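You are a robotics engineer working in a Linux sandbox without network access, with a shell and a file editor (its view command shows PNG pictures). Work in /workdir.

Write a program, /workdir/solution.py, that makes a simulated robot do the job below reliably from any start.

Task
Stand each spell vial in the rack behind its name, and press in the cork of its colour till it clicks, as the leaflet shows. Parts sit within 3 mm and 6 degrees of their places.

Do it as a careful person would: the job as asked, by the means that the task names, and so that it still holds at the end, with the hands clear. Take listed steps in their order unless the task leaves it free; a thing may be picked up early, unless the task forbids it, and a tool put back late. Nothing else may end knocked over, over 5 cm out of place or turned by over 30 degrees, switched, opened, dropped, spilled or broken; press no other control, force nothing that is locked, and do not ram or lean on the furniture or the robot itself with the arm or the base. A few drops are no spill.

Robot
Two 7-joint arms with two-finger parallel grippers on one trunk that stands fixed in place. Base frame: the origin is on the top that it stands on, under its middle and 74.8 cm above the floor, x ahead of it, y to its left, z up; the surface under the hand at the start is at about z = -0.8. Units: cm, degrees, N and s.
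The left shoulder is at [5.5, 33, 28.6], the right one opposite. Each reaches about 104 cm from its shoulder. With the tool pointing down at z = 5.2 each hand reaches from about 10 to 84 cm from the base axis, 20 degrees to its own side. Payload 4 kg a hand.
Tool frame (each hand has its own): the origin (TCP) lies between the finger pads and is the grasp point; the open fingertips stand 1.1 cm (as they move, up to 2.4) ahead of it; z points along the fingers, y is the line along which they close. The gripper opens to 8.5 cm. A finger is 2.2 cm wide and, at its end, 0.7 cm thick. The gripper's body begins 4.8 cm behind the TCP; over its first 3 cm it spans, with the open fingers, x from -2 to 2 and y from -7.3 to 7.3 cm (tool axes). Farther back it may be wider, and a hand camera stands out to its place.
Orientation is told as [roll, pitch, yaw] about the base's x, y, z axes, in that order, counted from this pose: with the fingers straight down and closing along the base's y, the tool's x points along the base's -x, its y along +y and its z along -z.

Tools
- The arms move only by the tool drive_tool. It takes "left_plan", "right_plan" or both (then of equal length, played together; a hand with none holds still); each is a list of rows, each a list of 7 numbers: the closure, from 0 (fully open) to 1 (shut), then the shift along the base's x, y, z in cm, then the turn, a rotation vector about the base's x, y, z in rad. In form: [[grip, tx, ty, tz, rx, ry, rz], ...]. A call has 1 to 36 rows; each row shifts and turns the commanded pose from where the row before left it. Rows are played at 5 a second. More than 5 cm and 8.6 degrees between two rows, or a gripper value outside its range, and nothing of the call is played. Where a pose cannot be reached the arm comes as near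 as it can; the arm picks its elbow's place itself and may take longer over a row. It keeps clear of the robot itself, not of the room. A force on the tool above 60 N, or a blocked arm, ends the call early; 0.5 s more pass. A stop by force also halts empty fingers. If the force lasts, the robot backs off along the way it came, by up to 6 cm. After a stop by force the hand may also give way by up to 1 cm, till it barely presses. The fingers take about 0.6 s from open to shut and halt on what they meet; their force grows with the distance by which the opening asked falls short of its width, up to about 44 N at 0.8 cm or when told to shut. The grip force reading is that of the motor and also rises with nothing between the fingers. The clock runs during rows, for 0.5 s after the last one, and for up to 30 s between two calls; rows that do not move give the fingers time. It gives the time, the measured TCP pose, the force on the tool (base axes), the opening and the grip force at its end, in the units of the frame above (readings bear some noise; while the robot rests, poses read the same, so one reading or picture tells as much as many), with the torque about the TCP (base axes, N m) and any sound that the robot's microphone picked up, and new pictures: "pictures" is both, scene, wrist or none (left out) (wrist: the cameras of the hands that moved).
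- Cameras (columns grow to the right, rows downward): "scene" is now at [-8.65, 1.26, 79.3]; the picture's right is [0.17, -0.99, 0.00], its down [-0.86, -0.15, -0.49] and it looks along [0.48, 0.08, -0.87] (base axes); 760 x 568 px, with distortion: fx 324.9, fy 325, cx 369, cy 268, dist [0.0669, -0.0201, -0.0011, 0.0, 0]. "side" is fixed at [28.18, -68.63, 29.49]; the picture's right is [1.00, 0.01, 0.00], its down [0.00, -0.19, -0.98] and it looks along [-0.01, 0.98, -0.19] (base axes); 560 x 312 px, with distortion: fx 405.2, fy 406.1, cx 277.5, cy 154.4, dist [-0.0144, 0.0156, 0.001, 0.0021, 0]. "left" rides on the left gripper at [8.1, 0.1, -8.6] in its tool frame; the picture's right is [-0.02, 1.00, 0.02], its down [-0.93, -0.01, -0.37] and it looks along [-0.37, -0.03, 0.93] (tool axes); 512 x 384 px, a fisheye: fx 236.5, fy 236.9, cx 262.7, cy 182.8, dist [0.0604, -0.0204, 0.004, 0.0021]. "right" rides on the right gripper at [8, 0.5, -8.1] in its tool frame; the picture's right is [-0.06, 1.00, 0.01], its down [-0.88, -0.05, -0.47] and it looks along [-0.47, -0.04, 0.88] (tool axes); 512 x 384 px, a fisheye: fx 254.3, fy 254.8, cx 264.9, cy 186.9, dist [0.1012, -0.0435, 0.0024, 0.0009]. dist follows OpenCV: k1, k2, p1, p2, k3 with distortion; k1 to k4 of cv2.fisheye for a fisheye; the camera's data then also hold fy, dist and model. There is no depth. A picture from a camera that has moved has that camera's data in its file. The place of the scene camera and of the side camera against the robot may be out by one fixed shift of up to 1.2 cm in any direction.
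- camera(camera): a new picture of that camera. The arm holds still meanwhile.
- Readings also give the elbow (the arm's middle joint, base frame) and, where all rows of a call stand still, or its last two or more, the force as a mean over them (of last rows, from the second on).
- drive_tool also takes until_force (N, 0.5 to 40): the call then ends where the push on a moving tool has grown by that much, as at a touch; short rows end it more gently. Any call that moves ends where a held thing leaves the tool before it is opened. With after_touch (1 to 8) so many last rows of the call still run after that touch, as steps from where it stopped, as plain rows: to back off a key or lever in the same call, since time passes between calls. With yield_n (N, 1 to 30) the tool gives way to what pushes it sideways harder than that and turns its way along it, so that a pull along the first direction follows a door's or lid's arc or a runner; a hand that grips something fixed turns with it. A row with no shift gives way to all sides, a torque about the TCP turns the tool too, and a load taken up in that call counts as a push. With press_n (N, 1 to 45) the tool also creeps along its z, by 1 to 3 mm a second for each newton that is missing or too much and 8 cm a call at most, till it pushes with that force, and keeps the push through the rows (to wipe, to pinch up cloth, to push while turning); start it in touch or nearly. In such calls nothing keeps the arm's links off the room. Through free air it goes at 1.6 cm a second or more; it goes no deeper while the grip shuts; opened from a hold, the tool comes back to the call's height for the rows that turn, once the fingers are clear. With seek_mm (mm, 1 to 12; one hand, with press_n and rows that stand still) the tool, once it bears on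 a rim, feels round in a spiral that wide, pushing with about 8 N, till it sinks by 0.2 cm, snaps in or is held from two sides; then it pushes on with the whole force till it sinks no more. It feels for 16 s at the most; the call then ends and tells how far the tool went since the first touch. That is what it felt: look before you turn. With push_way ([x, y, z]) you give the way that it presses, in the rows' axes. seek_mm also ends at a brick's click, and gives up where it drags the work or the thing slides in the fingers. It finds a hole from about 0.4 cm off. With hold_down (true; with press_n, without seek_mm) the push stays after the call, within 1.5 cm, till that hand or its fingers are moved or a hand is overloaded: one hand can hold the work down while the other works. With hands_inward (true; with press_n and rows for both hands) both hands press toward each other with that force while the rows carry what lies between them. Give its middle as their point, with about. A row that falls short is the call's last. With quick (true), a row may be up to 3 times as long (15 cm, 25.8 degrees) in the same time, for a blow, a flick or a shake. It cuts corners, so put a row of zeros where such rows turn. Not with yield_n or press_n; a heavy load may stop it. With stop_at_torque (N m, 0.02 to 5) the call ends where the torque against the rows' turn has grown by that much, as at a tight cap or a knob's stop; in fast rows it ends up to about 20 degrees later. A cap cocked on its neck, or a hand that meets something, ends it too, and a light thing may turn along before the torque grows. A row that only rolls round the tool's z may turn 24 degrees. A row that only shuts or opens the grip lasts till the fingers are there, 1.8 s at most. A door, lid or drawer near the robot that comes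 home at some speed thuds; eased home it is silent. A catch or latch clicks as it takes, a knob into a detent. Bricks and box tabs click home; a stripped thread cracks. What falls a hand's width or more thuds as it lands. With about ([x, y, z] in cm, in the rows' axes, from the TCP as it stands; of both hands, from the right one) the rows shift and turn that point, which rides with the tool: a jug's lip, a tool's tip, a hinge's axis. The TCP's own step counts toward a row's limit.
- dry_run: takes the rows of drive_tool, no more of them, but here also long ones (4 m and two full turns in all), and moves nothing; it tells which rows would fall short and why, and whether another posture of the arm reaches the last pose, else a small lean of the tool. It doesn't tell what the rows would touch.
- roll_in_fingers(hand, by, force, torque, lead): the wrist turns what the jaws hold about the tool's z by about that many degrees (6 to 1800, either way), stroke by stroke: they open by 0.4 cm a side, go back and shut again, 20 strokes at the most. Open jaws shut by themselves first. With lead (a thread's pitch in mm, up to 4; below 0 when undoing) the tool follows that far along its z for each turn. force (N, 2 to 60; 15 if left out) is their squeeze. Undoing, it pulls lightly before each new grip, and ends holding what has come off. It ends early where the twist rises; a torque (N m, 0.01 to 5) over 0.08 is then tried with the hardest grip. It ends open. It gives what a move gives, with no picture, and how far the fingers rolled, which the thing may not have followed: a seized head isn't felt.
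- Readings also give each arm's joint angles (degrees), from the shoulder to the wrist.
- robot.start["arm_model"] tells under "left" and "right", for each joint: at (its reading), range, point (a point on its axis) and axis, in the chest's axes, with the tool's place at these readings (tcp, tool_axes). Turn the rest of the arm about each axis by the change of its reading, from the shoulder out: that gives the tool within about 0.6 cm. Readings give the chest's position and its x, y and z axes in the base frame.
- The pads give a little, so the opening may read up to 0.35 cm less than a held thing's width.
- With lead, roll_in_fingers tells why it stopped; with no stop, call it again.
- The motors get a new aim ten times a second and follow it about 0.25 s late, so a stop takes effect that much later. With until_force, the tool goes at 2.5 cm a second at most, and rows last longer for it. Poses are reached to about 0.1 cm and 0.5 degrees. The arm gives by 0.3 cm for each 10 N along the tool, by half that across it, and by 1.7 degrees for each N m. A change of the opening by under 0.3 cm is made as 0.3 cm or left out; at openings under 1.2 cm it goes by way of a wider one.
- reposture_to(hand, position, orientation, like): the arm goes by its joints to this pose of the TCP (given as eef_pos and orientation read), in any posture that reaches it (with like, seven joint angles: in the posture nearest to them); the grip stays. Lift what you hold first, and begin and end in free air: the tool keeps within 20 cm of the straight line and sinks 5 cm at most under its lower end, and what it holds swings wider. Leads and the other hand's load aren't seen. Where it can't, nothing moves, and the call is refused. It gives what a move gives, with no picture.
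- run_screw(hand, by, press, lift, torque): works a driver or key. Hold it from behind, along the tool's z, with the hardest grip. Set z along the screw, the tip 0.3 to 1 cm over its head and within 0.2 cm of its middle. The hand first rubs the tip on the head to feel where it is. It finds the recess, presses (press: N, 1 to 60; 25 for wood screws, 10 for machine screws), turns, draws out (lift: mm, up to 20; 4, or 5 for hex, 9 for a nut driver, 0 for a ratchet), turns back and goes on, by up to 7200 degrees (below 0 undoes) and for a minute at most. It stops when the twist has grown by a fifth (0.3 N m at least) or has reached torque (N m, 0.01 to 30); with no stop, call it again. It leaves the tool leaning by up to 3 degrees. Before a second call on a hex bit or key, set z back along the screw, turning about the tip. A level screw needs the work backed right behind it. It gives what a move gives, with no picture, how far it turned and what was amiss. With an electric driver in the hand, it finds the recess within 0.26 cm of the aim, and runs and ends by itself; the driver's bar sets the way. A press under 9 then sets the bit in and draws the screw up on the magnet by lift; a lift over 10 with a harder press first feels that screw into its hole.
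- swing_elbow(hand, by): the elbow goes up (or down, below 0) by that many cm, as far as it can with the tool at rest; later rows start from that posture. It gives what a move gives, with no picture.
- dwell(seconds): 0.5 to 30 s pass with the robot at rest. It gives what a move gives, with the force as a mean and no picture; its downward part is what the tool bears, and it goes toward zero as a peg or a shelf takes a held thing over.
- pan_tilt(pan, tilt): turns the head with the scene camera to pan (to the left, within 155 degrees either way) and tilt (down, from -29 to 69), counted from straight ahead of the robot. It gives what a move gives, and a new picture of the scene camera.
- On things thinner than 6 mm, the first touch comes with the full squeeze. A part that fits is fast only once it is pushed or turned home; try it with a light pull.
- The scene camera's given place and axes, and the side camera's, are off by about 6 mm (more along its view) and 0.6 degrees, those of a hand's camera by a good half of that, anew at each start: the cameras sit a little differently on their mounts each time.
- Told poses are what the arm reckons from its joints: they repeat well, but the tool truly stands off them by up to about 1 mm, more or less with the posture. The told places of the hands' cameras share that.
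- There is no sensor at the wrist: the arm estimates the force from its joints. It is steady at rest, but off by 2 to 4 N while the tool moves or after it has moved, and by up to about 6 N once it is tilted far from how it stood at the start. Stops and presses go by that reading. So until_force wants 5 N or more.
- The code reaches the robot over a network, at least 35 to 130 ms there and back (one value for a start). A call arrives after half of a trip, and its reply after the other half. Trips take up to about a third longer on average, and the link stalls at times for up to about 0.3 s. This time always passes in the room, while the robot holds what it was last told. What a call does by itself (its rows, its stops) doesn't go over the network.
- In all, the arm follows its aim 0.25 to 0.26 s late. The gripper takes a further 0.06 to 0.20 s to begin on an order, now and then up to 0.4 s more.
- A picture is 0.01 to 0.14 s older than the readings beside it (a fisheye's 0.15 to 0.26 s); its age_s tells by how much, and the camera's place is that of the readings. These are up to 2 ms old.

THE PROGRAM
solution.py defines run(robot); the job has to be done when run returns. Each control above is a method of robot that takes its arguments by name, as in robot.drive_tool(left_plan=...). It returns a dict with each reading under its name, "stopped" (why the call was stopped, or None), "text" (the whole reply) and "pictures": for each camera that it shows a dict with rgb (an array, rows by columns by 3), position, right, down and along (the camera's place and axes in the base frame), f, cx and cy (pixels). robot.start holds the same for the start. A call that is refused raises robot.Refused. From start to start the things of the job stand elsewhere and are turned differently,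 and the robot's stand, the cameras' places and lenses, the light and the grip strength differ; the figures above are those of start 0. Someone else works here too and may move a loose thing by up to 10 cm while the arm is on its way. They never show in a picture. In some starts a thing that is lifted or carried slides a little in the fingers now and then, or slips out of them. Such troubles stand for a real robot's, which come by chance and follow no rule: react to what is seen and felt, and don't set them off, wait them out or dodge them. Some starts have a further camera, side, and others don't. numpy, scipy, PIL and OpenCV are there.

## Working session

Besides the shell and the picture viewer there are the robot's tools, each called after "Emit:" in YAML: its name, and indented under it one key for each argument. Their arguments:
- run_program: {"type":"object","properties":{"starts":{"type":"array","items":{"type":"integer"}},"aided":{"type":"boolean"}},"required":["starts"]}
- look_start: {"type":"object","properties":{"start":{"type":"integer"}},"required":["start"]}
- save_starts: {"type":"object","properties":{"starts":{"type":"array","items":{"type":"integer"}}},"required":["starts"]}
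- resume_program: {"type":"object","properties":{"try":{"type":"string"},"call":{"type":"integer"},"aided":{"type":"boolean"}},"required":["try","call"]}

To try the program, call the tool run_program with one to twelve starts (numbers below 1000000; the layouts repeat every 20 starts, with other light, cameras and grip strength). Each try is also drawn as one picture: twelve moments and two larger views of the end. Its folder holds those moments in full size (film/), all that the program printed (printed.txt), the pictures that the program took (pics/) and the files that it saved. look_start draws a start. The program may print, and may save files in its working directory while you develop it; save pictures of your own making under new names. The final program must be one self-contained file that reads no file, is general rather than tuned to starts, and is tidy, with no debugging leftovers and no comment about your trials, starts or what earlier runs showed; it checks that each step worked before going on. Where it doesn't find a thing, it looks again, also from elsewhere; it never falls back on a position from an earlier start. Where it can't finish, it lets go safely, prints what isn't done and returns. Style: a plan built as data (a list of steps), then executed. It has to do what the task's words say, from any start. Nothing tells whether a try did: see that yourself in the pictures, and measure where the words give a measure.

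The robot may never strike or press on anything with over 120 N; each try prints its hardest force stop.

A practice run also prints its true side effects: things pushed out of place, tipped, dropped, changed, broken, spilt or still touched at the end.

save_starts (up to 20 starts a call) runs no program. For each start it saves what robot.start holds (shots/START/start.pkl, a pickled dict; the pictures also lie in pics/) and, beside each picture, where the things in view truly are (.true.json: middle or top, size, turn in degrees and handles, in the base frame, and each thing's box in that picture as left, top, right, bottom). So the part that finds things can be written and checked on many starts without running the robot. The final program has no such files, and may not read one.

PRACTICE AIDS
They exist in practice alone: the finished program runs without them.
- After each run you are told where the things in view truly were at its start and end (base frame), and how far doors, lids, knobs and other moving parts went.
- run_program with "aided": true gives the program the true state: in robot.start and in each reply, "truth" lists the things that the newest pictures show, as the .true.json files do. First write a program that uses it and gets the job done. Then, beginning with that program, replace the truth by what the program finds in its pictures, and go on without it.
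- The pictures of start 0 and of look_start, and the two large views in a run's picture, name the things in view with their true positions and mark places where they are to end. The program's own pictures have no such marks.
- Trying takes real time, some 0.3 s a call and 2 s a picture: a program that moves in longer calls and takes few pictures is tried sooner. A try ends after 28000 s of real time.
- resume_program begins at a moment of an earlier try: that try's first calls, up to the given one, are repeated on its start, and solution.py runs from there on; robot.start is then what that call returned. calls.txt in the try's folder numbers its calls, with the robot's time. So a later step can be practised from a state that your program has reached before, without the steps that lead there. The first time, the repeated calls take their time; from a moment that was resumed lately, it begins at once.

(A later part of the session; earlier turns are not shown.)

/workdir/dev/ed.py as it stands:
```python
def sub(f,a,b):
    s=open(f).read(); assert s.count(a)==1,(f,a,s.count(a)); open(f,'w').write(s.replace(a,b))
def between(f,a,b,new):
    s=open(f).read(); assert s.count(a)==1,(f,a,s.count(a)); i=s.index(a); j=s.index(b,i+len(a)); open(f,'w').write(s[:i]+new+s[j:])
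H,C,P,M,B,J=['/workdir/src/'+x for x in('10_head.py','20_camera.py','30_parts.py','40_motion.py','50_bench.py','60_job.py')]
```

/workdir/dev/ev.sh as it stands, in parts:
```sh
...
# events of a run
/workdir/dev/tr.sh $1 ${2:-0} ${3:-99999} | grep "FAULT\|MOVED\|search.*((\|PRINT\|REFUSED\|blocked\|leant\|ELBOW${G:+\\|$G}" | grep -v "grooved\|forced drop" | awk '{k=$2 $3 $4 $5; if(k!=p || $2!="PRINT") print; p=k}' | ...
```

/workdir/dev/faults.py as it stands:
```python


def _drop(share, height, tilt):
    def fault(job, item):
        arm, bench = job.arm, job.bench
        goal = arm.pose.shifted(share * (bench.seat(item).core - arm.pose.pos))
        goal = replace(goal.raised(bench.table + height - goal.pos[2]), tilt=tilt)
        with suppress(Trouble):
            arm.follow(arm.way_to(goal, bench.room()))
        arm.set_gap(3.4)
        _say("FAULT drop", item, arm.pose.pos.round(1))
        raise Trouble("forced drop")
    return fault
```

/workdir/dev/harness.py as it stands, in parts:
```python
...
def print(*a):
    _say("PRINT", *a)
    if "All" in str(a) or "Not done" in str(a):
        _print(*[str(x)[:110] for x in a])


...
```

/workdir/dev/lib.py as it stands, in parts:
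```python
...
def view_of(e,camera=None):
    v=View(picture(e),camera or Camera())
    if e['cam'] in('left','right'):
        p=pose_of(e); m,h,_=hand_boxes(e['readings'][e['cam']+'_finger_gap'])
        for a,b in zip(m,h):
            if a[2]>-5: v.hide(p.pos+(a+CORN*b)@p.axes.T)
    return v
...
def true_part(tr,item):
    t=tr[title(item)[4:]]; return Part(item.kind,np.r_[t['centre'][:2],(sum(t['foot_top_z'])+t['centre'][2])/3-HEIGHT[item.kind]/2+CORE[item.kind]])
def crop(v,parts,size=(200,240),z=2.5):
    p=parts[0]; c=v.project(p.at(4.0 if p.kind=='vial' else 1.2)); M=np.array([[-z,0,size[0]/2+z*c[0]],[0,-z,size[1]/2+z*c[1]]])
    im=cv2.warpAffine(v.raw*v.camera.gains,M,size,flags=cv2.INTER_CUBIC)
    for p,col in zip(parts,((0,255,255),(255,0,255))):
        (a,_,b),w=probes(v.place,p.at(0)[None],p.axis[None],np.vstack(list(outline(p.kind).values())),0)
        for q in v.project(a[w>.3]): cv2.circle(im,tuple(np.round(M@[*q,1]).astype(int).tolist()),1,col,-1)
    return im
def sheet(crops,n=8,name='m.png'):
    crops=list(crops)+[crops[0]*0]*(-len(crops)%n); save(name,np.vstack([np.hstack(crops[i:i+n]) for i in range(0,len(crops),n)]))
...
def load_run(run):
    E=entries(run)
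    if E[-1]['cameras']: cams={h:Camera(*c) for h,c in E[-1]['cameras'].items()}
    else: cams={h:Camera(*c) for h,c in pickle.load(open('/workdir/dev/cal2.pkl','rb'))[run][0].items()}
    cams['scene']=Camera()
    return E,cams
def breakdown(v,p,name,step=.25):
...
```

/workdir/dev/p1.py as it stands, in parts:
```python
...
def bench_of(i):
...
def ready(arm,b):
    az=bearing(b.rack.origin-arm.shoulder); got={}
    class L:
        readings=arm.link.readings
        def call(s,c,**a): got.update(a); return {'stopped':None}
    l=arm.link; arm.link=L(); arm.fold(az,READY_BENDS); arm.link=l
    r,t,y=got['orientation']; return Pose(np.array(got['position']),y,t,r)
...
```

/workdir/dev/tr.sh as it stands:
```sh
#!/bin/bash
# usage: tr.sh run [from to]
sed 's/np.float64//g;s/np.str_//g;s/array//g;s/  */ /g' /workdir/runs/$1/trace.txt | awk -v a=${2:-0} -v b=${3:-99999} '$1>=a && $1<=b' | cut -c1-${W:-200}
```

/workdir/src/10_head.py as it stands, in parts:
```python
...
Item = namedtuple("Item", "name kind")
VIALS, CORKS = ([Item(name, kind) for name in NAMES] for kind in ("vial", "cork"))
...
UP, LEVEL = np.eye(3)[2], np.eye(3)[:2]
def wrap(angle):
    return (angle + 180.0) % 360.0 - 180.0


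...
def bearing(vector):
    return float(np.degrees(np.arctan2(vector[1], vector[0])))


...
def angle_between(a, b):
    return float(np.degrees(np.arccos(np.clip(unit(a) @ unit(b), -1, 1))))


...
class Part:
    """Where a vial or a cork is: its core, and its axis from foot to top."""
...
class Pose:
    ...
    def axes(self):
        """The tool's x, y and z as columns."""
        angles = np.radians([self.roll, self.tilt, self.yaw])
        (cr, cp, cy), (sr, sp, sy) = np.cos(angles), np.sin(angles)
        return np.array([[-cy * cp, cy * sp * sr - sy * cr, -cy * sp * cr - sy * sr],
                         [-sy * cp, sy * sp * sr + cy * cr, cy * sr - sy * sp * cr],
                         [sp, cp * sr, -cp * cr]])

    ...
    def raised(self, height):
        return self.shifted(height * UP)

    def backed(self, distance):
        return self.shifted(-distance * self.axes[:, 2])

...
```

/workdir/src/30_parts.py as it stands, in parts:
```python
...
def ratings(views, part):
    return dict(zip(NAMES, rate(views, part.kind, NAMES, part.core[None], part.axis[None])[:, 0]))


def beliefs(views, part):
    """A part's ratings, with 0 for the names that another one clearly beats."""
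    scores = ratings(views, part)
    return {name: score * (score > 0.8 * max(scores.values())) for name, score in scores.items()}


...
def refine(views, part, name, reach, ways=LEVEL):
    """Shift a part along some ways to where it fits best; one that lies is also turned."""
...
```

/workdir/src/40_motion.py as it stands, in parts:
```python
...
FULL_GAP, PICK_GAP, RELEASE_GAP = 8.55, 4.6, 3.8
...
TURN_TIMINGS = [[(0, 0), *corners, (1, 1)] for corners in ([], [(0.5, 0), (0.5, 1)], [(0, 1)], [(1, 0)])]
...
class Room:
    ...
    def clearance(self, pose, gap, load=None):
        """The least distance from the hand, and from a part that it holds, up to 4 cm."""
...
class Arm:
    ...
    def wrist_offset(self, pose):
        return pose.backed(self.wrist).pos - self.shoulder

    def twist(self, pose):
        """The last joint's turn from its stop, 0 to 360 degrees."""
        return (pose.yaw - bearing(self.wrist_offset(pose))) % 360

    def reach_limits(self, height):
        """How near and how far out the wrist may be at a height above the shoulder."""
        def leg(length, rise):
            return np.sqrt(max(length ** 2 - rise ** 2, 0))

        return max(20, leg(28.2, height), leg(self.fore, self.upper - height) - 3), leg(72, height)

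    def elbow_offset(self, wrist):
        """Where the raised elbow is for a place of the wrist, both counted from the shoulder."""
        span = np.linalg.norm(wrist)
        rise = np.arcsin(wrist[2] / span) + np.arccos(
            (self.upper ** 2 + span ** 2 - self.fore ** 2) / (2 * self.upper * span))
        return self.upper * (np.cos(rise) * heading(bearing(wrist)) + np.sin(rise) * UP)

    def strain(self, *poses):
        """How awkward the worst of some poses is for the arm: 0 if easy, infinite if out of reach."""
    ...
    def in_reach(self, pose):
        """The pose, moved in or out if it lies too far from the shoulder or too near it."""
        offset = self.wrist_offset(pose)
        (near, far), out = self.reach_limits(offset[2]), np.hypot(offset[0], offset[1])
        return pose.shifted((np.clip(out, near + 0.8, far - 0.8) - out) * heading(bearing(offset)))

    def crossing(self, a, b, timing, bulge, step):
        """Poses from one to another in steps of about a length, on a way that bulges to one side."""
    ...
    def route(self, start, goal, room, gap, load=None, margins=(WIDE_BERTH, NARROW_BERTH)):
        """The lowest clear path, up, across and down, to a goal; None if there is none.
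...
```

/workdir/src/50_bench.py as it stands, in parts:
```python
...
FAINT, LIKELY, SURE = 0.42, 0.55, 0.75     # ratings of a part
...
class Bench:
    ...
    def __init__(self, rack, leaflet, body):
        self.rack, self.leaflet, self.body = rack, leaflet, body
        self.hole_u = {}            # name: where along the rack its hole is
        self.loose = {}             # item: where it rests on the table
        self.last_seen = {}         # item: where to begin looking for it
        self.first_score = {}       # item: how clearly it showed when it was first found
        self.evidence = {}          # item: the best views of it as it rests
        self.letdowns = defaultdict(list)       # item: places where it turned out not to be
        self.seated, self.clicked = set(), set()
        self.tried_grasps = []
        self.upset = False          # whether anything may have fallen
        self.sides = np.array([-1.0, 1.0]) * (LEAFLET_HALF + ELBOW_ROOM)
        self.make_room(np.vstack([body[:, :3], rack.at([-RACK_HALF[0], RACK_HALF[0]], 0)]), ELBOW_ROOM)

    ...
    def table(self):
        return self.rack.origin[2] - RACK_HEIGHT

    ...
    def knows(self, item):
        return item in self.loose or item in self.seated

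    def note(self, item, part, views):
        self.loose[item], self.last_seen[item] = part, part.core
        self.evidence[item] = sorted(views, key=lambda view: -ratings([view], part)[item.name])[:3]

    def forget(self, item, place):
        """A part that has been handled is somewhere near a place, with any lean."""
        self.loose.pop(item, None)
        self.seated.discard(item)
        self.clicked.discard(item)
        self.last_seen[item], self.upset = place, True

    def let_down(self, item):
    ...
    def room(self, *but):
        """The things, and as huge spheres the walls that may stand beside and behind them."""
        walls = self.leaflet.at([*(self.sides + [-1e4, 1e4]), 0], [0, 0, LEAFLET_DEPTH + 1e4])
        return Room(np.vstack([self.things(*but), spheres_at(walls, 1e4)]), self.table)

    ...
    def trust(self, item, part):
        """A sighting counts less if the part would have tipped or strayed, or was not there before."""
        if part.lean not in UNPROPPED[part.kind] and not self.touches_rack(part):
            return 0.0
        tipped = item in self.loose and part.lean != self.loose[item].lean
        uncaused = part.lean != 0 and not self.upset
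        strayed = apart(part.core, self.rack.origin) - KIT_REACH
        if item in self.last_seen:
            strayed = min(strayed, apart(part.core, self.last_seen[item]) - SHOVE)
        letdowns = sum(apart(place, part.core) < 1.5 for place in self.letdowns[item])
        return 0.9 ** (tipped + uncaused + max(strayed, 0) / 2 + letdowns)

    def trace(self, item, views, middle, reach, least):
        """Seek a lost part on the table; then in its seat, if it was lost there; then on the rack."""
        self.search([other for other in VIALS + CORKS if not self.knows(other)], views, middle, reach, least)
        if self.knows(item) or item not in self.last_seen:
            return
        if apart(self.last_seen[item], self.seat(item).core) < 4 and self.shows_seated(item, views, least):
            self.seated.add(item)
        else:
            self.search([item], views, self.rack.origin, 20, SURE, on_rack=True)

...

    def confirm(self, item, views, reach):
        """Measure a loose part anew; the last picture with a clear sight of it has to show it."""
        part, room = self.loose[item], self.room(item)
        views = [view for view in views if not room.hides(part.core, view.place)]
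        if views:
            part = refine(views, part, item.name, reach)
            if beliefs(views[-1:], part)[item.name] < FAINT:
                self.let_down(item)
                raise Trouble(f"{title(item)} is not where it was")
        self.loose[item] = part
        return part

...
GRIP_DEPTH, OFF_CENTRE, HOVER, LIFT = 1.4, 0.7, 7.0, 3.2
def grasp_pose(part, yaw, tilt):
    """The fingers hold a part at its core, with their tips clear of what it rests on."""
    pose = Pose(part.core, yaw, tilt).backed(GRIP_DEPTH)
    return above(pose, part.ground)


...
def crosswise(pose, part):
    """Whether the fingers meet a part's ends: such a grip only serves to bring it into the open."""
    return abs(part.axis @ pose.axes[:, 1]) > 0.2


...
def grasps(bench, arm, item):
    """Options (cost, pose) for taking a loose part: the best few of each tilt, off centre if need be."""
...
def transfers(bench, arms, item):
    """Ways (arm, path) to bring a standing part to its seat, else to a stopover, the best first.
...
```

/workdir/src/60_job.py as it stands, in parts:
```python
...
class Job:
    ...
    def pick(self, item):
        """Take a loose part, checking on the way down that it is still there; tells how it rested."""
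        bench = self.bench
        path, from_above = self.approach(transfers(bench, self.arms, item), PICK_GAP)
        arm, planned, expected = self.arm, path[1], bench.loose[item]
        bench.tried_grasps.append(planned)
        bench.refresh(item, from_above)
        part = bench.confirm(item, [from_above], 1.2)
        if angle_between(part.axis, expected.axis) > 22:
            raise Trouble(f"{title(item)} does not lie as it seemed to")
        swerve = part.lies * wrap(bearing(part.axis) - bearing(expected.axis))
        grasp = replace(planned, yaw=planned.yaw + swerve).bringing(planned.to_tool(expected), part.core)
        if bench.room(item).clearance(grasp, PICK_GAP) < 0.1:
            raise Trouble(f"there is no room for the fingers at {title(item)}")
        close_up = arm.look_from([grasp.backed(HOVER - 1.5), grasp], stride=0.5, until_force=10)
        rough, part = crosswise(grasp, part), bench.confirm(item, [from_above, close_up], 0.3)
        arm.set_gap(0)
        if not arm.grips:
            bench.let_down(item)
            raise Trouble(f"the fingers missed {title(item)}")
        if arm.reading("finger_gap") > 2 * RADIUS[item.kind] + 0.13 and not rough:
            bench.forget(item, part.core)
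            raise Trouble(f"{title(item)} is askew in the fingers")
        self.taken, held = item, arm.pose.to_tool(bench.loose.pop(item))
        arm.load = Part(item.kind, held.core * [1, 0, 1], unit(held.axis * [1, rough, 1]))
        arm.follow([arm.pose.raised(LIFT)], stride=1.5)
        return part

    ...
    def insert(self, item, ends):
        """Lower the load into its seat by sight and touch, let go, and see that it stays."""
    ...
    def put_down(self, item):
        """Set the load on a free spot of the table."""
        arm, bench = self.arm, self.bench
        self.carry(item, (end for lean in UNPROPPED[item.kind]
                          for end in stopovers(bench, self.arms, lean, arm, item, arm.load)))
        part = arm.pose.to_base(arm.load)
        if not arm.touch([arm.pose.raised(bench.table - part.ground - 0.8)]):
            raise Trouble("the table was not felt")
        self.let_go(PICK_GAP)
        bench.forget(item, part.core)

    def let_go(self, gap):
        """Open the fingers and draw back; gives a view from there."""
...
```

```bash
cd /workdir && cp old/solution_final.py solution.py; for r in 042_start987645 042_start1145 042_start360005; do echo "== $r"; W=175 dev/tr.sh $r | grep "learn\|/0\.\|MISS\|ash cork\|rose cork\|PRINT\|MOVED\|ELBOW\|leant\|blocked" | grep -v "load\|seated" | sed 's/[()\x27]//g' | head -34 | cut -c1-140; done; echo "== 222224";  W=150 dev/tr.sh 042_start222224 | grep "picked.*vial\|PRINT\|MOVED"
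```

```text
== 042_start987645
 107.7 learn Frameorigin=[31.13892814, 22.48033673, 2.72406833], yaw=-91.25671501988599 true [31.2, 22.5, 0.8], -91.0, [-1.0, 2.6] sides [-3
 107.7 81/0.2 104/0.1 85/0.1 76/0.1 95/0.1 95/0.0 102/0.1 116/0.1 96/0.0 94/0.1 102/0.1 94/0.1
 316.4 search rose cork 1.2s [14. , 30.2, 0.9], 0, 0, 0.0, err [-0.06 0.02 0.12] tilt 0
 647.5 confirm 55 rose cork 0.96 err [-0.04 -0.03 0.12] tilt 0
 653.5 confirm 56 rose cork 0.60 err [-0.05 -0.03 0.12] tilt 0
 656.2 picked rose cork right [14.4 29.7 5.3] 136 -25 gap 2.55 q [ 88. 55. 31. 81. -62. 56. -74.]
 721.1 search rose cork 4.9s [ 9.1, 10.8, 0.9], 0, 0, 0.99, err [-0.05 0.1 0.12] tilt 0
 773.5 confirm 62 ash cork 1.15 err [ 0.01 -0.07 0.12] tilt 0
 779.2 PRINT fit: the white cork is not where it was
 881.4 search ash cork 4.9s [14.4, 34.9, 0.9], 0, 0, 1.11, err [-0.09 0. 0.12] tilt 0
 934.0 confirm 67 ash cork 1.14 err [-0.04 -0.04 0.12] tilt 0
 939.4 PRINT fit: the white cork is not where it was
1023.8 search ash cork 4.8s [14.4, 34.9, 0.9], 0, 0, 1.12, err [-0.07 0.01 0.12] tilt 0
1075.1 confirm 72 ash cork 1.15 err [-0.01 -0.07 0.12] tilt 0
1080.6 PRINT fit: the white cork is not where it was
1181.2 search ash cork 5.0s [14.4, 34.9, 0.9], 0, 0, 1.13, err [-0.11 -0.03 0.12] tilt 0
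1234.2 confirm 77 ash cork 1.14 err [-0.03 -0.08 0.12] tilt 0
1239.9 PRINT fit: the white cork is not where it was
1325.8 search ash cork 4.9s [14.4, 34.9, 0.9], 0, 0, 1.14, err [-0.11 -0.04 0.12] tilt 0
1379.5 confirm 82 ash cork 1.13 err [ 0. -0.06 0.12] tilt 0
1385.2 PRINT fit: the white cork is not where it was
1486.4 search ash cork 5.1s None
1486.4 search ash cork 5.1s [28.2, 28.5, 4.5], 0, 0, 0.83, err [13.71 -6.44 3.72] tilt 0
1520.1 confirm 87 ash cork 1.02 err [13.46 -5.87 3.72] tilt 0
1527.3 confirm 88 ash cork 0.78 err [13.48 -5.66 3.72] tilt 0
1528.8 PRINT fit: the fingers missed the white cork
1577.0 confirm 95 rose cork 0.89 err [0. 0.01 0.12] tilt 0
1582.6 confirm 96 rose cork 0.86 err [0.02 0.02 0.12] tilt 0
1585.4 picked rose cork right [ 9.3 10.7 5.4] 8 0 gap 2.55 q [ 83. 38. -3. 107. 2. 35. 100.]
1800.5 search ash cork 4.1s None
1800.5 search ash cork 4.9s [27.2, 11.4, 4. ], 90, 174, 0.92, err [ 13.2 -23.56 3.82] tilt 0
1843.8 PRINT fit: the white cork is not where it was
1858.0 search ash cork 4.1s None
1858.0 search ash cork 4.9s [28. , 33.2, 4.2], 65, -160, 0.87, err [14.01 -1.56 3.74] tilt 0
== 042_start1145
 105.7 learn Frameorigin=[31.17095162, 22.41378705, 2.77023252], yaw=-91.38672957586637 true [31.2, 22.4, 0.9], -91.0, [-0.9, 2.7] sides [-3
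 105.7 100/0.1 102/0.0 96/0.1 84/0.1 91/0.1 87/0.1 102/0.1 120/0.1 89/0.0 96/0.0 96/0.1 100/0.1
 308.8 search ash cork 1.9s [14.5, 34.8, 0.9], 0, 0, 0.3, err [-0.01 -0.09 0.07] tilt 0
 308.8 search rose cork 1.9s [14.1, 30.2, 0.9], 0, 0, 0.0, err [-0.02 -0.01 0.07] tilt 0
 628.8 confirm 55 rose cork 0.98 err [-0.13 -0.02 0.07] tilt 0
 634.1 confirm 56 rose cork 0.81 err [-0.15 0.04 0.07] tilt 0
 636.9 picked rose cork right [14.4 29.7 5.3] 136 -25 gap 2.55 q [ 88. 55. 31. 81. -62. 56. -75.]
 710.3 search rose cork 4.6s [ 9.4, 13.7, 0.6], 65, -34, 0.83, err [-0.4 0.24 0.09] tilt 0
 760.4 confirm 62 ash cork 1.02 err [-0.13 -0.05 0.07] tilt 0
 766.1 confirm 63 ash cork 0.76 err [-0.22 -0.07 0.07] tilt 0
 768.5 picked ash cork right [14.9 34.7 5.3] 168 -25 gap 2.55 q [ 80. 69. 27. 42. -50. 81. -68.]
 768.5 PRINT fit: no arm has a clear way there
 799.8 MOVED grooved post [35.6, -39.6, 5.5] -> [40.6, -40.0, 5.5] tilt 0 yaw -60.0 fit.find.look_at.approach
 805.5 search ash cork 4.9s [18.3, -1.5, 0.9], 0, 0, 0.94, err [-0.07 0. 0.07] tilt 0
 815.0 MOVED grooved post [40.6, -40.0, 5.5] -> [35.6, -39.6, 5.5] tilt 0 yaw -94.0 fit.f.pick.approach
 815.0 search rose cork 1.3s [ 9.4, 13.7, 0.6], 65, -34, 0.0, err [-0.4 0.24 0.09] tilt 0
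 815.0 confirm 69 ash cork 0.95 err [-0.02 0.05 0.07] tilt 0
 821.2 confirm 70 ash cork 0.73 err [0.03 0.06 0.07] tilt 0
 823.6 picked ash cork right [18.7 -1.6 5.5] -32 15 gap 2.55 q [ 51. 31. -5. 127. -30. 26. 121.]
 899.8 confirm 81 rose cork 0.78 err [-0.45 0.17 0.08] tilt 0
 905.2 confirm 82 rose cork 0.67 err [-0.49 0.1 0.08] tilt 0
 907.8 picked rose cork right [10. 13.5 5.3] -21 25 gap 2.55 q [ 63. 42. -8. 106. -34. 37. 118.]
 968.1 search rose cork 4.4s [14.8, 13.6, 0.6], 65, -175, 0.96, err [-0.06 -0.03 0.09] tilt 65
 996.9 confirm 88 rose cork 0.99 err [-0.03 0.04 0.08] tilt 65
1002.3 confirm 89 rose cork 0.96 err [0.04 0.05 0.08] tilt 65
1004.9 picked rose cork right [14.6 13.7 5.3] 5 -15 gap 2.55 q [ 88. 41. -1. 103. 26. 38. 75.]
1051.4 search rose cork 4.6s [12. , 10.6, 0.6], 65, -28, 0.82, err [-0.51 0.19 0.08] tilt 0
1063.0 confirm 95 rose cork 0.82 err [-0.41 0.09 0.08] tilt 0
1068.4 confirm 96 rose cork 0.68 err [-0.43 0.1 0.08] tilt 0
1071.5 picked rose cork right [12.9 10.5 5.3] -9 25 gap 2.55 q [ 48. 46. -25. 103. -10. 40. 111.]
1135.5 search rose cork 4.4s [13.7, 13.6, 0.5], 90, 177, 0.93, err [-0.03 -0.12 0.07] tilt 90
1164.5 confirm 102 rose cork 1.04 err [-0.1 -0. 0.07] tilt 90
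1169.9 confirm 103 rose cork 0.99 err [-0.12 0. 0.07] tilt 90
1172.5 picked rose cork right [12.8 13.7 5.2] 0 -35 gap 2.55 q [ 96. 48. -12. 100. 54. 58. 36.]
== 042_start360005
 105.7 learn Frameorigin=[31.25883036, 22.35404406, 2.51658207], yaw=-91.37178337891022 true [31.2, 22.4, 0.8], -91.0, [-1.0, 2.6] sides [-3
 105.7 102/0.2 120/0.1 94/0.1 92/0.2 90/0.2 106/0.2 108/0.1 119/0.1 102/0.2 107/0.2 104/0.2 100/0.3
 321.7 search ash cork 1.9s [14.6, 34.8, 0.7], 0, 0, 0.32, err [ 0.05 -0.13 -0.08] tilt 0
 321.7 search rose cork 1.9s [14.3, 30.1, 0.7], 0, 0, 0.0, err [ 0.18 -0.11 -0.08] tilt 0
 667.4 confirm 55 rose cork 1.06 err [ 0.05 -0.13 -0.08] tilt 0
 673.3 confirm 56 rose cork 0.67 err [ 0.09 -0.15 -0.08] tilt 0
 676.0 picked rose cork right [14.4 29.6 5.1] 128 -25 gap 2.56 q [ 90. 53. 31. 85. -65. 51. -80.]
 705.2 search rose cork 4.6s [12.3, 10.7, 0.4], 65, 12, 1.01, err [-0.34 -0.2 -0.07] tilt 0
 721.1 confirm 62 ash cork 1.08 err [ 0.05 -0.15 -0.08] tilt 0
 727.1 confirm 63 ash cork 0.43 err [ 0.02 -0.13 -0.08] tilt 0
 729.8 picked ash cork right [15.2 34.6 5.2] 176 -25 gap 2.52 q [ 74. 72. 12. 34. -36. 84. -67.]
 729.8 PRINT fit: no arm has a clear way there
 769.3 search ash cork 5.3s [18.3, 1.5, 0.7], 0, 0, 1.02, err [-0.02 -0.11 -0.08] tilt 0
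 778.2 confirm 69 ash cork 1.07 err [-0.11 -0.08 -0.08] tilt 0
 783.6 confirm 70 ash cork 0.97 err [-0.09 -0.08 -0.08] tilt 0
 786.2 picked ash cork right [18.5 1.6 5.3] 0 15 gap 2.56 q [ 46. 38. -19. 114. -2. 37. 120.]
 863.1 confirm 81 rose cork 0.83 err [-0.41 -0.03 -0.07] tilt 0
 868.5 confirm 82 rose cork 0.71 err [-0.47 0. -0.08] tilt 0
 871.2 picked rose cork right [12.9 10.8 5. ] 0 25 gap 2.56 q [ 61. 45. -7. 99. -24. 49. 132.]
 933.8 search rose cork 4.9s [14.8, 13.5, 0.4], 65, -178, 1.06, err [ 0.01 -0.07 -0.07] tilt 65
 963.3 confirm 88 rose cork 1.05 err [-0.07 -0.1 -0.07] tilt 65
 968.6 confirm 89 rose cork 0.91 err [ 0.05 -0.07 -0.07] tilt 65
 971.7 picked rose cork right [14.4 13.4 5.1] 5 -15 gap 2.56 q [ 89. 41. -1. 104. 26. 37. 75.]
1034.4 search rose cork 4.8s [15.1, 13.5, 0.7], 0, 0, 1.06, err [ 0.03 -0.08 -0.08] tilt 0
1043.5 confirm 95 rose cork 1.03 err [ 0.1 -0.12 -0.08] tilt 0
1049.0 confirm 96 rose cork 0.86 err [ 0.07 -0.1 -0.08] tilt 0
1051.7 picked rose cork right [15.2 13.4 5.3] -32 0 gap 2.6 q [ 77. 41. -2. 100. 3. 39. 67.]
1177.4 PRINT All vials stand corked in the rack.
1177.4 ELBOW most outward 11.1
== 222224
 161.1 picked salt vial right [ 6.1 21.8 9.6] 48 -25 gap 2.48 q [ 98. 38. -5. 102. 46. 33. 89.]
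 208.6 picked ash vial left [ 27.9 -22.8 9.8] 0 0 gap 2.48 q [ 67. 50. -3. 69. 3. 61. 110.]
 267.2 picked sage vial right [15.3 30.6 9.5] 144 -35 gap 2.48 q [ 80. 54. 27. 76. -65. 66. -64.]
 367.3 picked sage vial right [8. 9.6 9.7] -56 0 gap 2.48 q [ 86. 32. -1. 107. 1. 41. 36.]
 413.8 picked rose vial left [ 18.8 -16.2 9.8] 0 0 gap 2.48 q [ 71. 40. -7. 90. 6. 50. 100.]
 460.5 picked lavender vial right [28.1 26.7 9.8] 8 0 gap 2.48 q [ 69. 55. -3. 57. 3. 68. 117.]
 490.8 picked marigold vial right [ 37.9 -15.8 9.7] -8 0 gap 2.48 q [ 30. 26. 3. 120. -2. 34. 146.]
 772.0 PRINT All vials stand corked in the rack.
```

```bash
cd /workdir && cat dev/data.py && cat > /tmp/a1.py <<'EOF'
import sys; sys.path.insert(0,'/workdir/dev')
from lib import *
C=[]
def tr_of(E,n):
    tr={}
    for e in E[:n]:
        for t in e.get('truth') or []: tr[t['name']]=t
    return tr
for run,name,ns in (('042_start987645','ash',(62,63,68)),('042_start360005','ash',(63,)),('042_start987645','rose',(56,)),('042_start1145','rose',(59,60,61,81,82)),('042_start360005','rose',(59,60,61,81,82))):
    E,cams=load_run('/workdir/runs/'+run); it=Item(name,'cork')
    for n in ns:
        e=E[n-1]; v=view_of(e,cams[e['cam']]); p=true_part(e['tr'] if 'tr' in e else tr_of(E,n),it); p=refine([v],p,name,.3)
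        print(run,n,name,'%.2f'%ratings([v],p)[name],(v.place-p.core).round(), breakdown(v,p,name) if name=='ash' or n==56 else '')
        C.append(crop(v,[p],(240,240),2.0 if n in(63,68,56,82) else 3.5))
sheet(C,5)
EOF
python /tmp/a1.py
```

```text
import pickle,glob,json,cv2,numpy as np,os
def entries(run):
    """list of dict(tag,cam,path,pic(meta),truth,readings)"""
    log=pickle.load(open(run+'/log.pkl','rb'))
    files=[f for f in sorted(glob.glob(run+'/pics/*.png'),key=lambda f:int(os.path.basename(f).split('_')[0])) if not os.path.basename(f).startswith('000')]
    out=[];i=0
    for r in log:
        for c,p in r['pictures'].items():
            if i>=len(files): break
            assert files[i].endswith(c+'.png'),(files[i],c)
            out.append(dict(tag=r['tag'],cam=c,path=files[i],pic=p,truth={t['name']:t for t in r.get('truth',[])},readings=r['readings'],time=r.get('time'),cameras=r.get('cameras'),n=i+1)); i+=1
    return out
def picture(e): return dict(e['pic'],rgb=cv2.imread(e['path'])[...,::-1].copy())Traceback (most recent call last):
  File "/tmp/a1.py", line 12, in <module>
    e=E[n-1]; v=view_of(e,cams[e['cam']]); p=true_part(e['tr'] if 'tr' in e else tr_of(E,n),it); p=refine([v],p,name,.3)
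                                                                                 ~~~~~^^^^^
  File "/tmp/a1.py", line 7, in tr_of
    for t in e.get('truth') or []: tr[t['name']]=t
                                      ~^^^^^^^^
TypeError: string indices must be integers, not 'str'
```

View /workdir/pics/m.png

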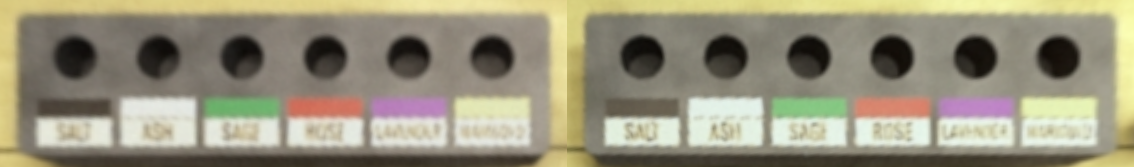

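```bash
cd /workdir && sed -i "s/for t in e.get('truth') or \[\]: tr\[t\['name'\]\]=t/tr.update(e['truth'])/" /tmp/a1.py && python /tmp/a1.py
```

```text
042_start987645 62 ash 1.15 [14. -3. 12.] cap top w13 c0.87 l0.98 [184 176 159]/[71 63 53] | cap w11 c0.93 l0.87 [142 128 110]/[74 61 34]
042_start987645 63 ash 0.46 [12. -2.  5.] cap top w11 c0.73 l0.40 [109 100  88]/[70 64 58] | cap w13 c0.64 l0.46 [84 73 61]/[67 58 44] | plug w1 c0.56 l0.19 [58 44 31]/[46 36 23]
042_start987645 68 ash 0.49 [12. -2.  5.] cap top w11 c0.73 l0.42 [111 102  89]/[73 67 61] | cap w12 c0.65 l0.49 [86 75 62]/[67 58 45] | plug w1 c0.53 l0.22 [59 45 32]/[47 37 23]
042_start360005 63 ash 0.44 [12. -1.  5.] cap top w11 c0.68 l0.40 [108 100  87]/[74 68 62] | cap w13 c0.74 l0.36 [87 75 58]/[59 48 36] | plug w1 c0.88 l0.12 [49 37 21]/[75 62 48]
042_start987645 56 rose 0.60 [ 8. -8.  5.] cap top w11 c0.75 l0.35 [82 34 34]/[59 42 38] | cap w12 c0.77 l0.76 [65 18 16]/[44 32 20] | plug w1 c0.57 l0.07 [41 23 13]/[43 36 18]
042_start1145 59 rose 0.78 [ -4. -11.  30.] 
042_start1145 60 rose 0.81 [ 6. -2. 23.] 
042_start1145 61 rose 0.72 [-0. -4. 30.] 
042_start1145 81 rose 0.62 [ 0.  0. 18.] 
042_start1145 82 rose 1.04 [-3.  1. 11.] 
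042_start360005 59 rose 1.07 [ 6.  1. 19.] 
042_start360005 60 rose 0.76 [ 2.  0. 23.] 
042_start360005 61 rose 1.05 [ 2.  8. 19.] 
042_start360005 81 rose 1.06 [-1.  0. 19.] 
042_start360005 82 rose 0.92 [-4.  1. 12.] 
```

View /workdir/pics/m.png

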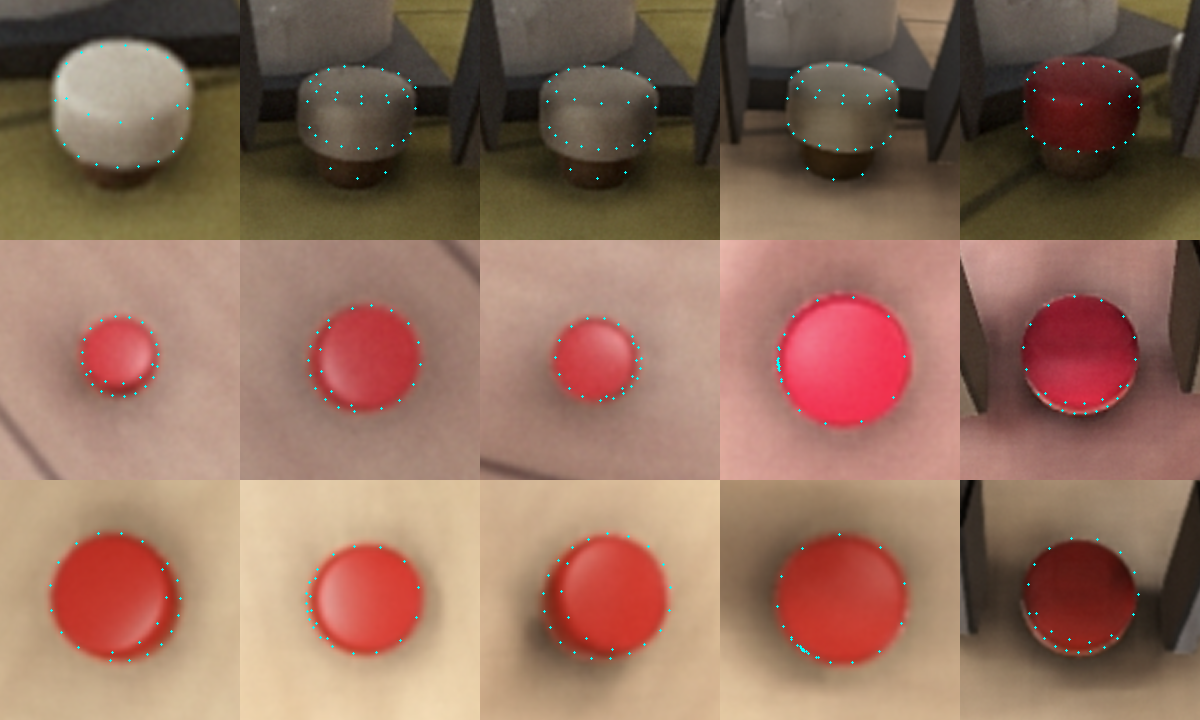

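```bash
cd /workdir && cp -r src old/src8 && python - <<'EOF'
import sys; sys.path.insert(0,'dev')
from ed import *
sub(B,'''        self.upset = False          # whether anything may have fallen
''','''        self.fallen = set()         # items that may have fallen or tipped
''')
sub(B,'''        self.last_seen[item], self.upset = place, True
''','''        self.fallen.add(item)
        self.last_seen[item] = place
''')
sub(B,'part.lean != 0 and not self.upset','part.lean != 0 and not self.fallen')
sub(B,'''        """Seek a lost part on the table; then in its seat, if it was lost there; then on the rack."""''',
'''        """Seek a part on the table; a fallen one also in its seat, if it was lost there, and on the rack."""''')
sub(B,'if self.knows(item) or item not in self.last_seen:','if self.knows(item) or item not in self.fallen:')
sub(B,'''    def confirm(self, item, views, reach):
        """Measure a loose part anew; the last picture with a clear sight of it has to show it."""
''','''    def confirm(self, item, views, reach, shaded=False):
        """Measure a loose part anew; the last picture with a clear sight of it has to show it.

        In the hand's shadow its shape counts, whichever colour it seems to have.
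        """
''')
sub(B,'''            if beliefs(views[-1:], part)[item.name] < FAINT:
''','''            scores = beliefs(views[-1:], part)
            if (max(scores.values()) if shaded else scores[item.name]) < FAINT:
''')
sub(J,'''        rough, part = crosswise(grasp, part), bench.confirm(item, [from_above, close_up], 0.3)
''','''        rough, part = crosswise(grasp, part), bench.confirm(item, [from_above, close_up], 0.3, shaded=True)
''')
sub(J,'''        self.taken, held = item,''','''        if part.lean:
            bench.fallen.add(item)
        self.taken, held = item,''')
sub(J,'''        """Set the load on a free spot of the table."""''','''        """Set the load on a free spot of the table; one that had fallen has to be sought there afresh."""''')
sub(J,'''        self.let_go(PICK_GAP)
        bench.forget(item, part.core)
''','''        view = self.let_go(PICK_GAP)
        if part.lean or item in bench.fallen:
            bench.forget(item, part.core)
        else:
            bench.note(item, Part(item.kind, part.core + (bench.table - part.ground) * UP), [view])
            bench.confirm(item, [view], 1.2)
''')
EOF
awk 'length>110' src/*.py; grep -n "upset" src/*.py dev/faults.py; cd dev; cat > /tmp/a2.py <<'EOF'
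import sys; sys.path.insert(0,'/workdir/dev')
from p1 import *
import cam as _c
_t=_c.truth; _c.truth=lambda k:_t(1145)
for dx in (0,-.4,-1):
    job,b=bench_of(1145); it=Item('ash','cork')
    for o in VIALS+CORKS[:1]: b.loose.pop(o); b.seated.add(o)
    b.loose[Item('rose','cork')].core[:2]=9.4,13.7
    b.loose[it].core[0]+=dx
    for a in job.arms:
        a.parked=True
        print(dx,a.hand,[(round(c,1),round(p.yaw),p.tilt) for c,p in map(lambda o:(float(o[0]),o[1]),grasps(b,a,it))])
    t0=time.time()
    print('  ',[(arm.hand[0],round(path[1].yaw),path[1].tilt,path[-1].pos[:2].round().tolist(),bool(arm.route(ready(arm,b),path[0],b.room(),PICK_GAP))) for arm,path in itertools.islice(transfers(b,job.arms,it),12)],'%.0fs'%(time.time()-t0))
EOF
python /tmp/a2.py; awk '$2>690 && $2<800' ../runs/040_start1145/calls.txt | grep -v drive_tool | tr '\n' ';'
```

```text
0 right [(5.0, 176, -25), (5.1, 168, -25), (5.6, 160, -25)]
0 left []
   [('r', 176, -25, [19.0, -2.0], False), ('r', 168, -25, [19.0, -2.0], True), ('r', 160, -25, [19.0, -2.0], True), ('r', 176, -25, [17.0, 17.0], False), ('r', 168, -25, [17.0, 17.0], True), ('r', 160, -25, [17.0, 17.0], True)] 6s
-0.4 right [(6.2, 176, -25), (6.2, 168, -25)]
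-0.4 left []
   [('r', 176, -25, [18.0, 22.0], False), ('r', 168, -25, [19.0, -2.0], False), ('r', 176, -25, [17.0, 17.0], False), ('r', 168, -25, [17.0, 17.0], False)] 6s
-1 right [(8.7, 176, -25), (8.8, 168, -25)]
-1 left []
   [('r', 176, -25, [19.0, 21.0], False), ('r', 168, -25, [19.0, 21.0], True), ('r', 176, -25, [13.0, 23.0], False)] 4s
371 701.4 s dry_run;386 725.3 s reposture_to;387 729.2 s reposture_to;388 733.2 s reposture_to;389 735.5 s reposture_to;390 737.3 s dry_run;401 777.5 s dwell;402 779.1 s dry_run;
```

```bash
cd /workdir/dev; cat > /tmp/a3.py <<'EOF'
import sys; sys.path.insert(0,'/workdir/dev')
from p1 import *
import cam as _c
from collections import Counter
_t=_c.truth; _c.truth=lambda k:_t(1145)
job,b=bench_of(1145); it=Item('ash','cork')
for o in VIALS+CORKS[:1]: b.loose.pop(o); b.seated.add(o)
b.loose[Item('rose','cork')].core[:2]=9.4,13.7
b.loose[it].core[0]-=.4
arm=job.arms[0]; room=b.room(); start=ready(arm,b)
def info(p):
    o=arm.wrist_offset(p); n,f=arm.reach_limits(o[2]); out=np.hypot(*o[:2])
    return 'out %.1f far %.1f bend %s twist %.0f clr %.1f'%(out,f,round(angle_between(o-arm.elbow_offset(o),p.axes[:,2])) if n<out<f else None,arm.twist(p),room.clearance(p,PICK_GAP))
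print('start',start,info(start))
for yaw in (176,168):
    goal=grasp_pose(b.loose[it],yaw,-25).backed(HOVER)
    for h in (0,5,10,15,20,25,start.pos[2]-goal.pos[2]):
        p=goal.raised(h); q=arm.in_reach(p); print(yaw,round(h),info(p),'|',q.pos.round(1),info(q))
    swept = wrap(bearing(arm.wrist_offset(goal)) - bearing(arm.wrist_offset(start)))
    goal = replace(goal, yaw=start.yaw + swept + arm.twist(goal) - arm.twist(start))
    for timing in TURN_TIMINGS:
        P=list(arm.crossing(start,goal.raised(start.pos[2]-goal.pos[2]),timing,0,1.1)); c=[room.clearance(p,PICK_GAP) for p in P]; k=int(np.argmin(c))
        print('   ',sum(arm.strain(p)==np.inf for p in P),len(P),k,P[k].pos.round(),round(P[k].yaw),info(P[k]))
EOF
python /tmp/a3.py
```

```text
start Pose(pos=array([23.21611006,  5.15204859, 32.79770951]), yaw=15.562451754716761, tilt=-0.0021912624398049323, roll=0.002864031465166934) out 41.8 far 62.8 bend 80 twist 310 clr 4.0
176 0 out 71.2 far 71.6 bend 89 twist 106 clr 2.3 | [17.5 34.3  8.5] out 70.8 far 71.6 bend 87 twist 106 clr 2.3
176 5 out 71.2 far 70.8 bend None twist 106 clr 1.9 | [17.3 33.6 13.5] out 70.0 far 70.8 bend 91 twist 106 clr 1.6
176 10 out 71.2 far 69.7 bend None twist 106 clr 1.8 | [16.9 32.6 18.5] out 68.9 far 69.7 bend 95 twist 106 clr 1.2
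176 15 out 71.2 far 68.2 bend None twist 106 clr 1.8 | [16.4 31.2 23.5] out 67.4 far 68.2 bend 99 twist 106 clr 0.8
176 20 out 71.2 far 66.4 bend None twist 106 clr 1.9 | [15.7 29.4 28.5] out 65.6 far 66.4 bend 103 twist 106 clr 0.4
176 25 out 71.2 far 64.0 bend None twist 106 clr 1.8 | [14.9 27.2 33.5] out 63.2 far 64.0 bend 107 twist 106 clr 0.2
176 24 out 71.2 far 64.4 bend None twist 106 clr 1.8 | [15.  27.5 32.8] out 63.6 far 64.4 bend 106 twist 106 clr 0.2
    38 84 75 [15. 24. 33.] -165 out 63.3 far 64.1 bend 113 twist 124 clr 0.2
    35 112 43 [20. 20. 33.] -54 out 57.9 far 63.0 bend 100 twist 227 clr -0.3
    0 112 111 [15. 28. 33.] -184 out 63.6 far 64.4 bend 106 twist 106 clr 0.2
    48 112 40 [17. 28. 33.] -13 out 62.1 far 62.9 bend 103 twist 265 clr -7.0
168 0 out 68.9 far 71.6 bend 79 twist 99 clr 2.2 | [17.6 34.2  8.5] out 68.9 far 71.6 bend 79 twist 99 clr 2.2
168 5 out 68.9 far 70.8 bend 85 twist 99 clr 1.7 | [17.6 34.2 13.5] out 68.9 far 70.8 bend 85 twist 99 clr 1.7
168 10 out 68.9 far 69.7 bend 92 twist 99 clr 1.6 | [17.6 34.2 18.5] out 68.9 far 69.7 bend 92 twist 99 clr 1.6
168 15 out 68.9 far 68.2 bend None twist 99 clr 1.5 | [17.1 32.8 23.5] out 67.4 far 68.2 bend 96 twist 99 clr 1.2
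168 20 out 68.9 far 66.4 bend None twist 99 clr 1.7 | [16.4 31.  28.5] out 65.6 far 66.4 bend 100 twist 99 clr 1.0
168 25 out 68.9 far 64.0 bend None twist 99 clr 1.6 | [15.6 28.9 33.5] out 63.2 far 64.0 bend 104 twist 99 clr 0.5
168 24 out 68.9 far 64.4 bend None twist 99 clr 1.5 | [15.7 29.2 32.8] out 63.6 far 64.4 bend 103 twist 99 clr 0.6
    36 87 85 [16. 29. 33.] -190 out 63.5 far 64.3 bend 104 twist 101 clr 0.6
    33 115 43 [20. 20. 33.] -54 out 57.6 far 63.0 bend 99 twist 227 clr -0.1
    0 114 113 [16. 29. 33.] -192 out 63.6 far 64.4 bend 103 twist 99 clr 0.6
    46 114 39 [17. 28. 33.] -13 out 62.0 far 62.8 bend 103 twist 265 clr -7.0
```

```bash
cd /workdir && ls src dev old && wc -l src/*.py && diff <(cat src/[1-6]*.py) old/solution_final.py; ls /tmp/*.py
```

```text
dev:
aided.py
b1.py
b2.py
b3.py
b4.py
b5.py
b6.py
base.py
bench_mk.py
c1.py
c10.py
c2.py
c3.py
c4.py
c5.py
c6.py
c7.py
c8.py
c9.py
cal.pkl
cal2.pkl
cam.py
check.py
cols.pkl
d1.py
d2.py
d3.py
d4.py
d5.py
d6.py
d7.py
d8.py
d9.py
data.py
e1.py
ed.py
ev.sh
exp_press.py
faults.py
h1.py
harness.py
lib.py
mkcal.py
mont.py
o1.py
p1.py
p2.py
p3.py
p4.py
p5.py
p6.py
p7.py
p8.py
patch1.py
r1.py
s1.py
s2.py
slides.py
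t1.py
t2.py
t3.py
t4.py
t5.py
tr.sh
u1.py
u2.py
x1.py

old:
solution_12of12b.py
solution_32of32.py
solution_final.py
src1
src2
src3
src4
src5
src6
src7
src8

src:
10_head.py
20_camera.py
30_parts.py
40_motion.py
50_bench.py
60_job.py
  192 src/10_head.py
  229 src/20_camera.py
  186 src/30_parts.py
  344 src/40_motion.py
  353 src/50_bench.py
  377 src/60_job.py
 1681 total
973c973
<         self.fallen = set()         # items that may have fallen or tipped
---
>         self.upset = False          # whether anything may have fallen
1005,1006c1005
<         self.fallen.add(item)
<         self.last_seen[item] = place
---
>         self.last_seen[item], self.upset = place, True
1107c1106
<         uncaused = part.lean != 0 and not self.fallen
---
>         uncaused = part.lean != 0 and not self.upset
1115c1114
<         """Seek a part on the table; a fallen one also in its seat, if it was lost there, and on the rack."""
---
>         """Seek a lost part on the table; then in its seat, if it was lost there; then on the rack."""
1117c1116
<         if self.knows(item) or item not in self.fallen:
---
>         if self.knows(item) or item not in self.last_seen:
1132,1136c1131,1132
<     def confirm(self, item, views, reach, shaded=False):
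<         """Measure a loose part anew; the last picture with a clear sight of it has to show it.
< 
<         In the hand's shadow its shape counts, whichever colour it seems to have.
<         """
---
>     def confirm(self, item, views, reach):
>         """Measure a loose part anew; the last picture with a clear sight of it has to show it."""
1141,1142c1137
<             scores = beliefs(views[-1:], part)
<             if (max(scores.values()) if shaded else scores[item.name]) < FAINT:
---
>             if beliefs(views[-1:], part)[item.name] < FAINT:
1521c1516
<         rough, part = crosswise(grasp, part), bench.confirm(item, [from_above, close_up], 0.3, shaded=True)
---
>         rough, part = crosswise(grasp, part), bench.confirm(item, [from_above, close_up], 0.3)
1529,1530d1523
<         if part.lean:
<             bench.fallen.add(item)
1598c1591
<         """Set the load on a free spot of the table; one that had fallen has to be sought there afresh."""
---
>         """Set the load on a free spot of the table."""
1605,1610c1598,1599
<         view = self.let_go(PICK_GAP)
<         if part.lean or item in bench.fallen:
<             bench.forget(item, part.core)
<         else:
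<             bench.note(item, Part(item.kind, part.core + (bench.table - part.ground) * UP), [view])
<             bench.confirm(item, [view], 1.2)
---
>         self.let_go(PICK_GAP)
>         bench.forget(item, part.core)
/tmp/30_new.py
/tmp/a1.py
/tmp/a2.py
/tmp/a3.py
/tmp/e.py
/tmp/f.py
/tmp/l1.py
/tmp/lf.py
/tmp/q.py
/tmp/sol_dev.py
/tmp/v.py
/tmp/v2.py
/tmp/v3.py
/tmp/v4.py
/tmp/v5.py
/tmp/v6.py
/tmp/v7.py
```

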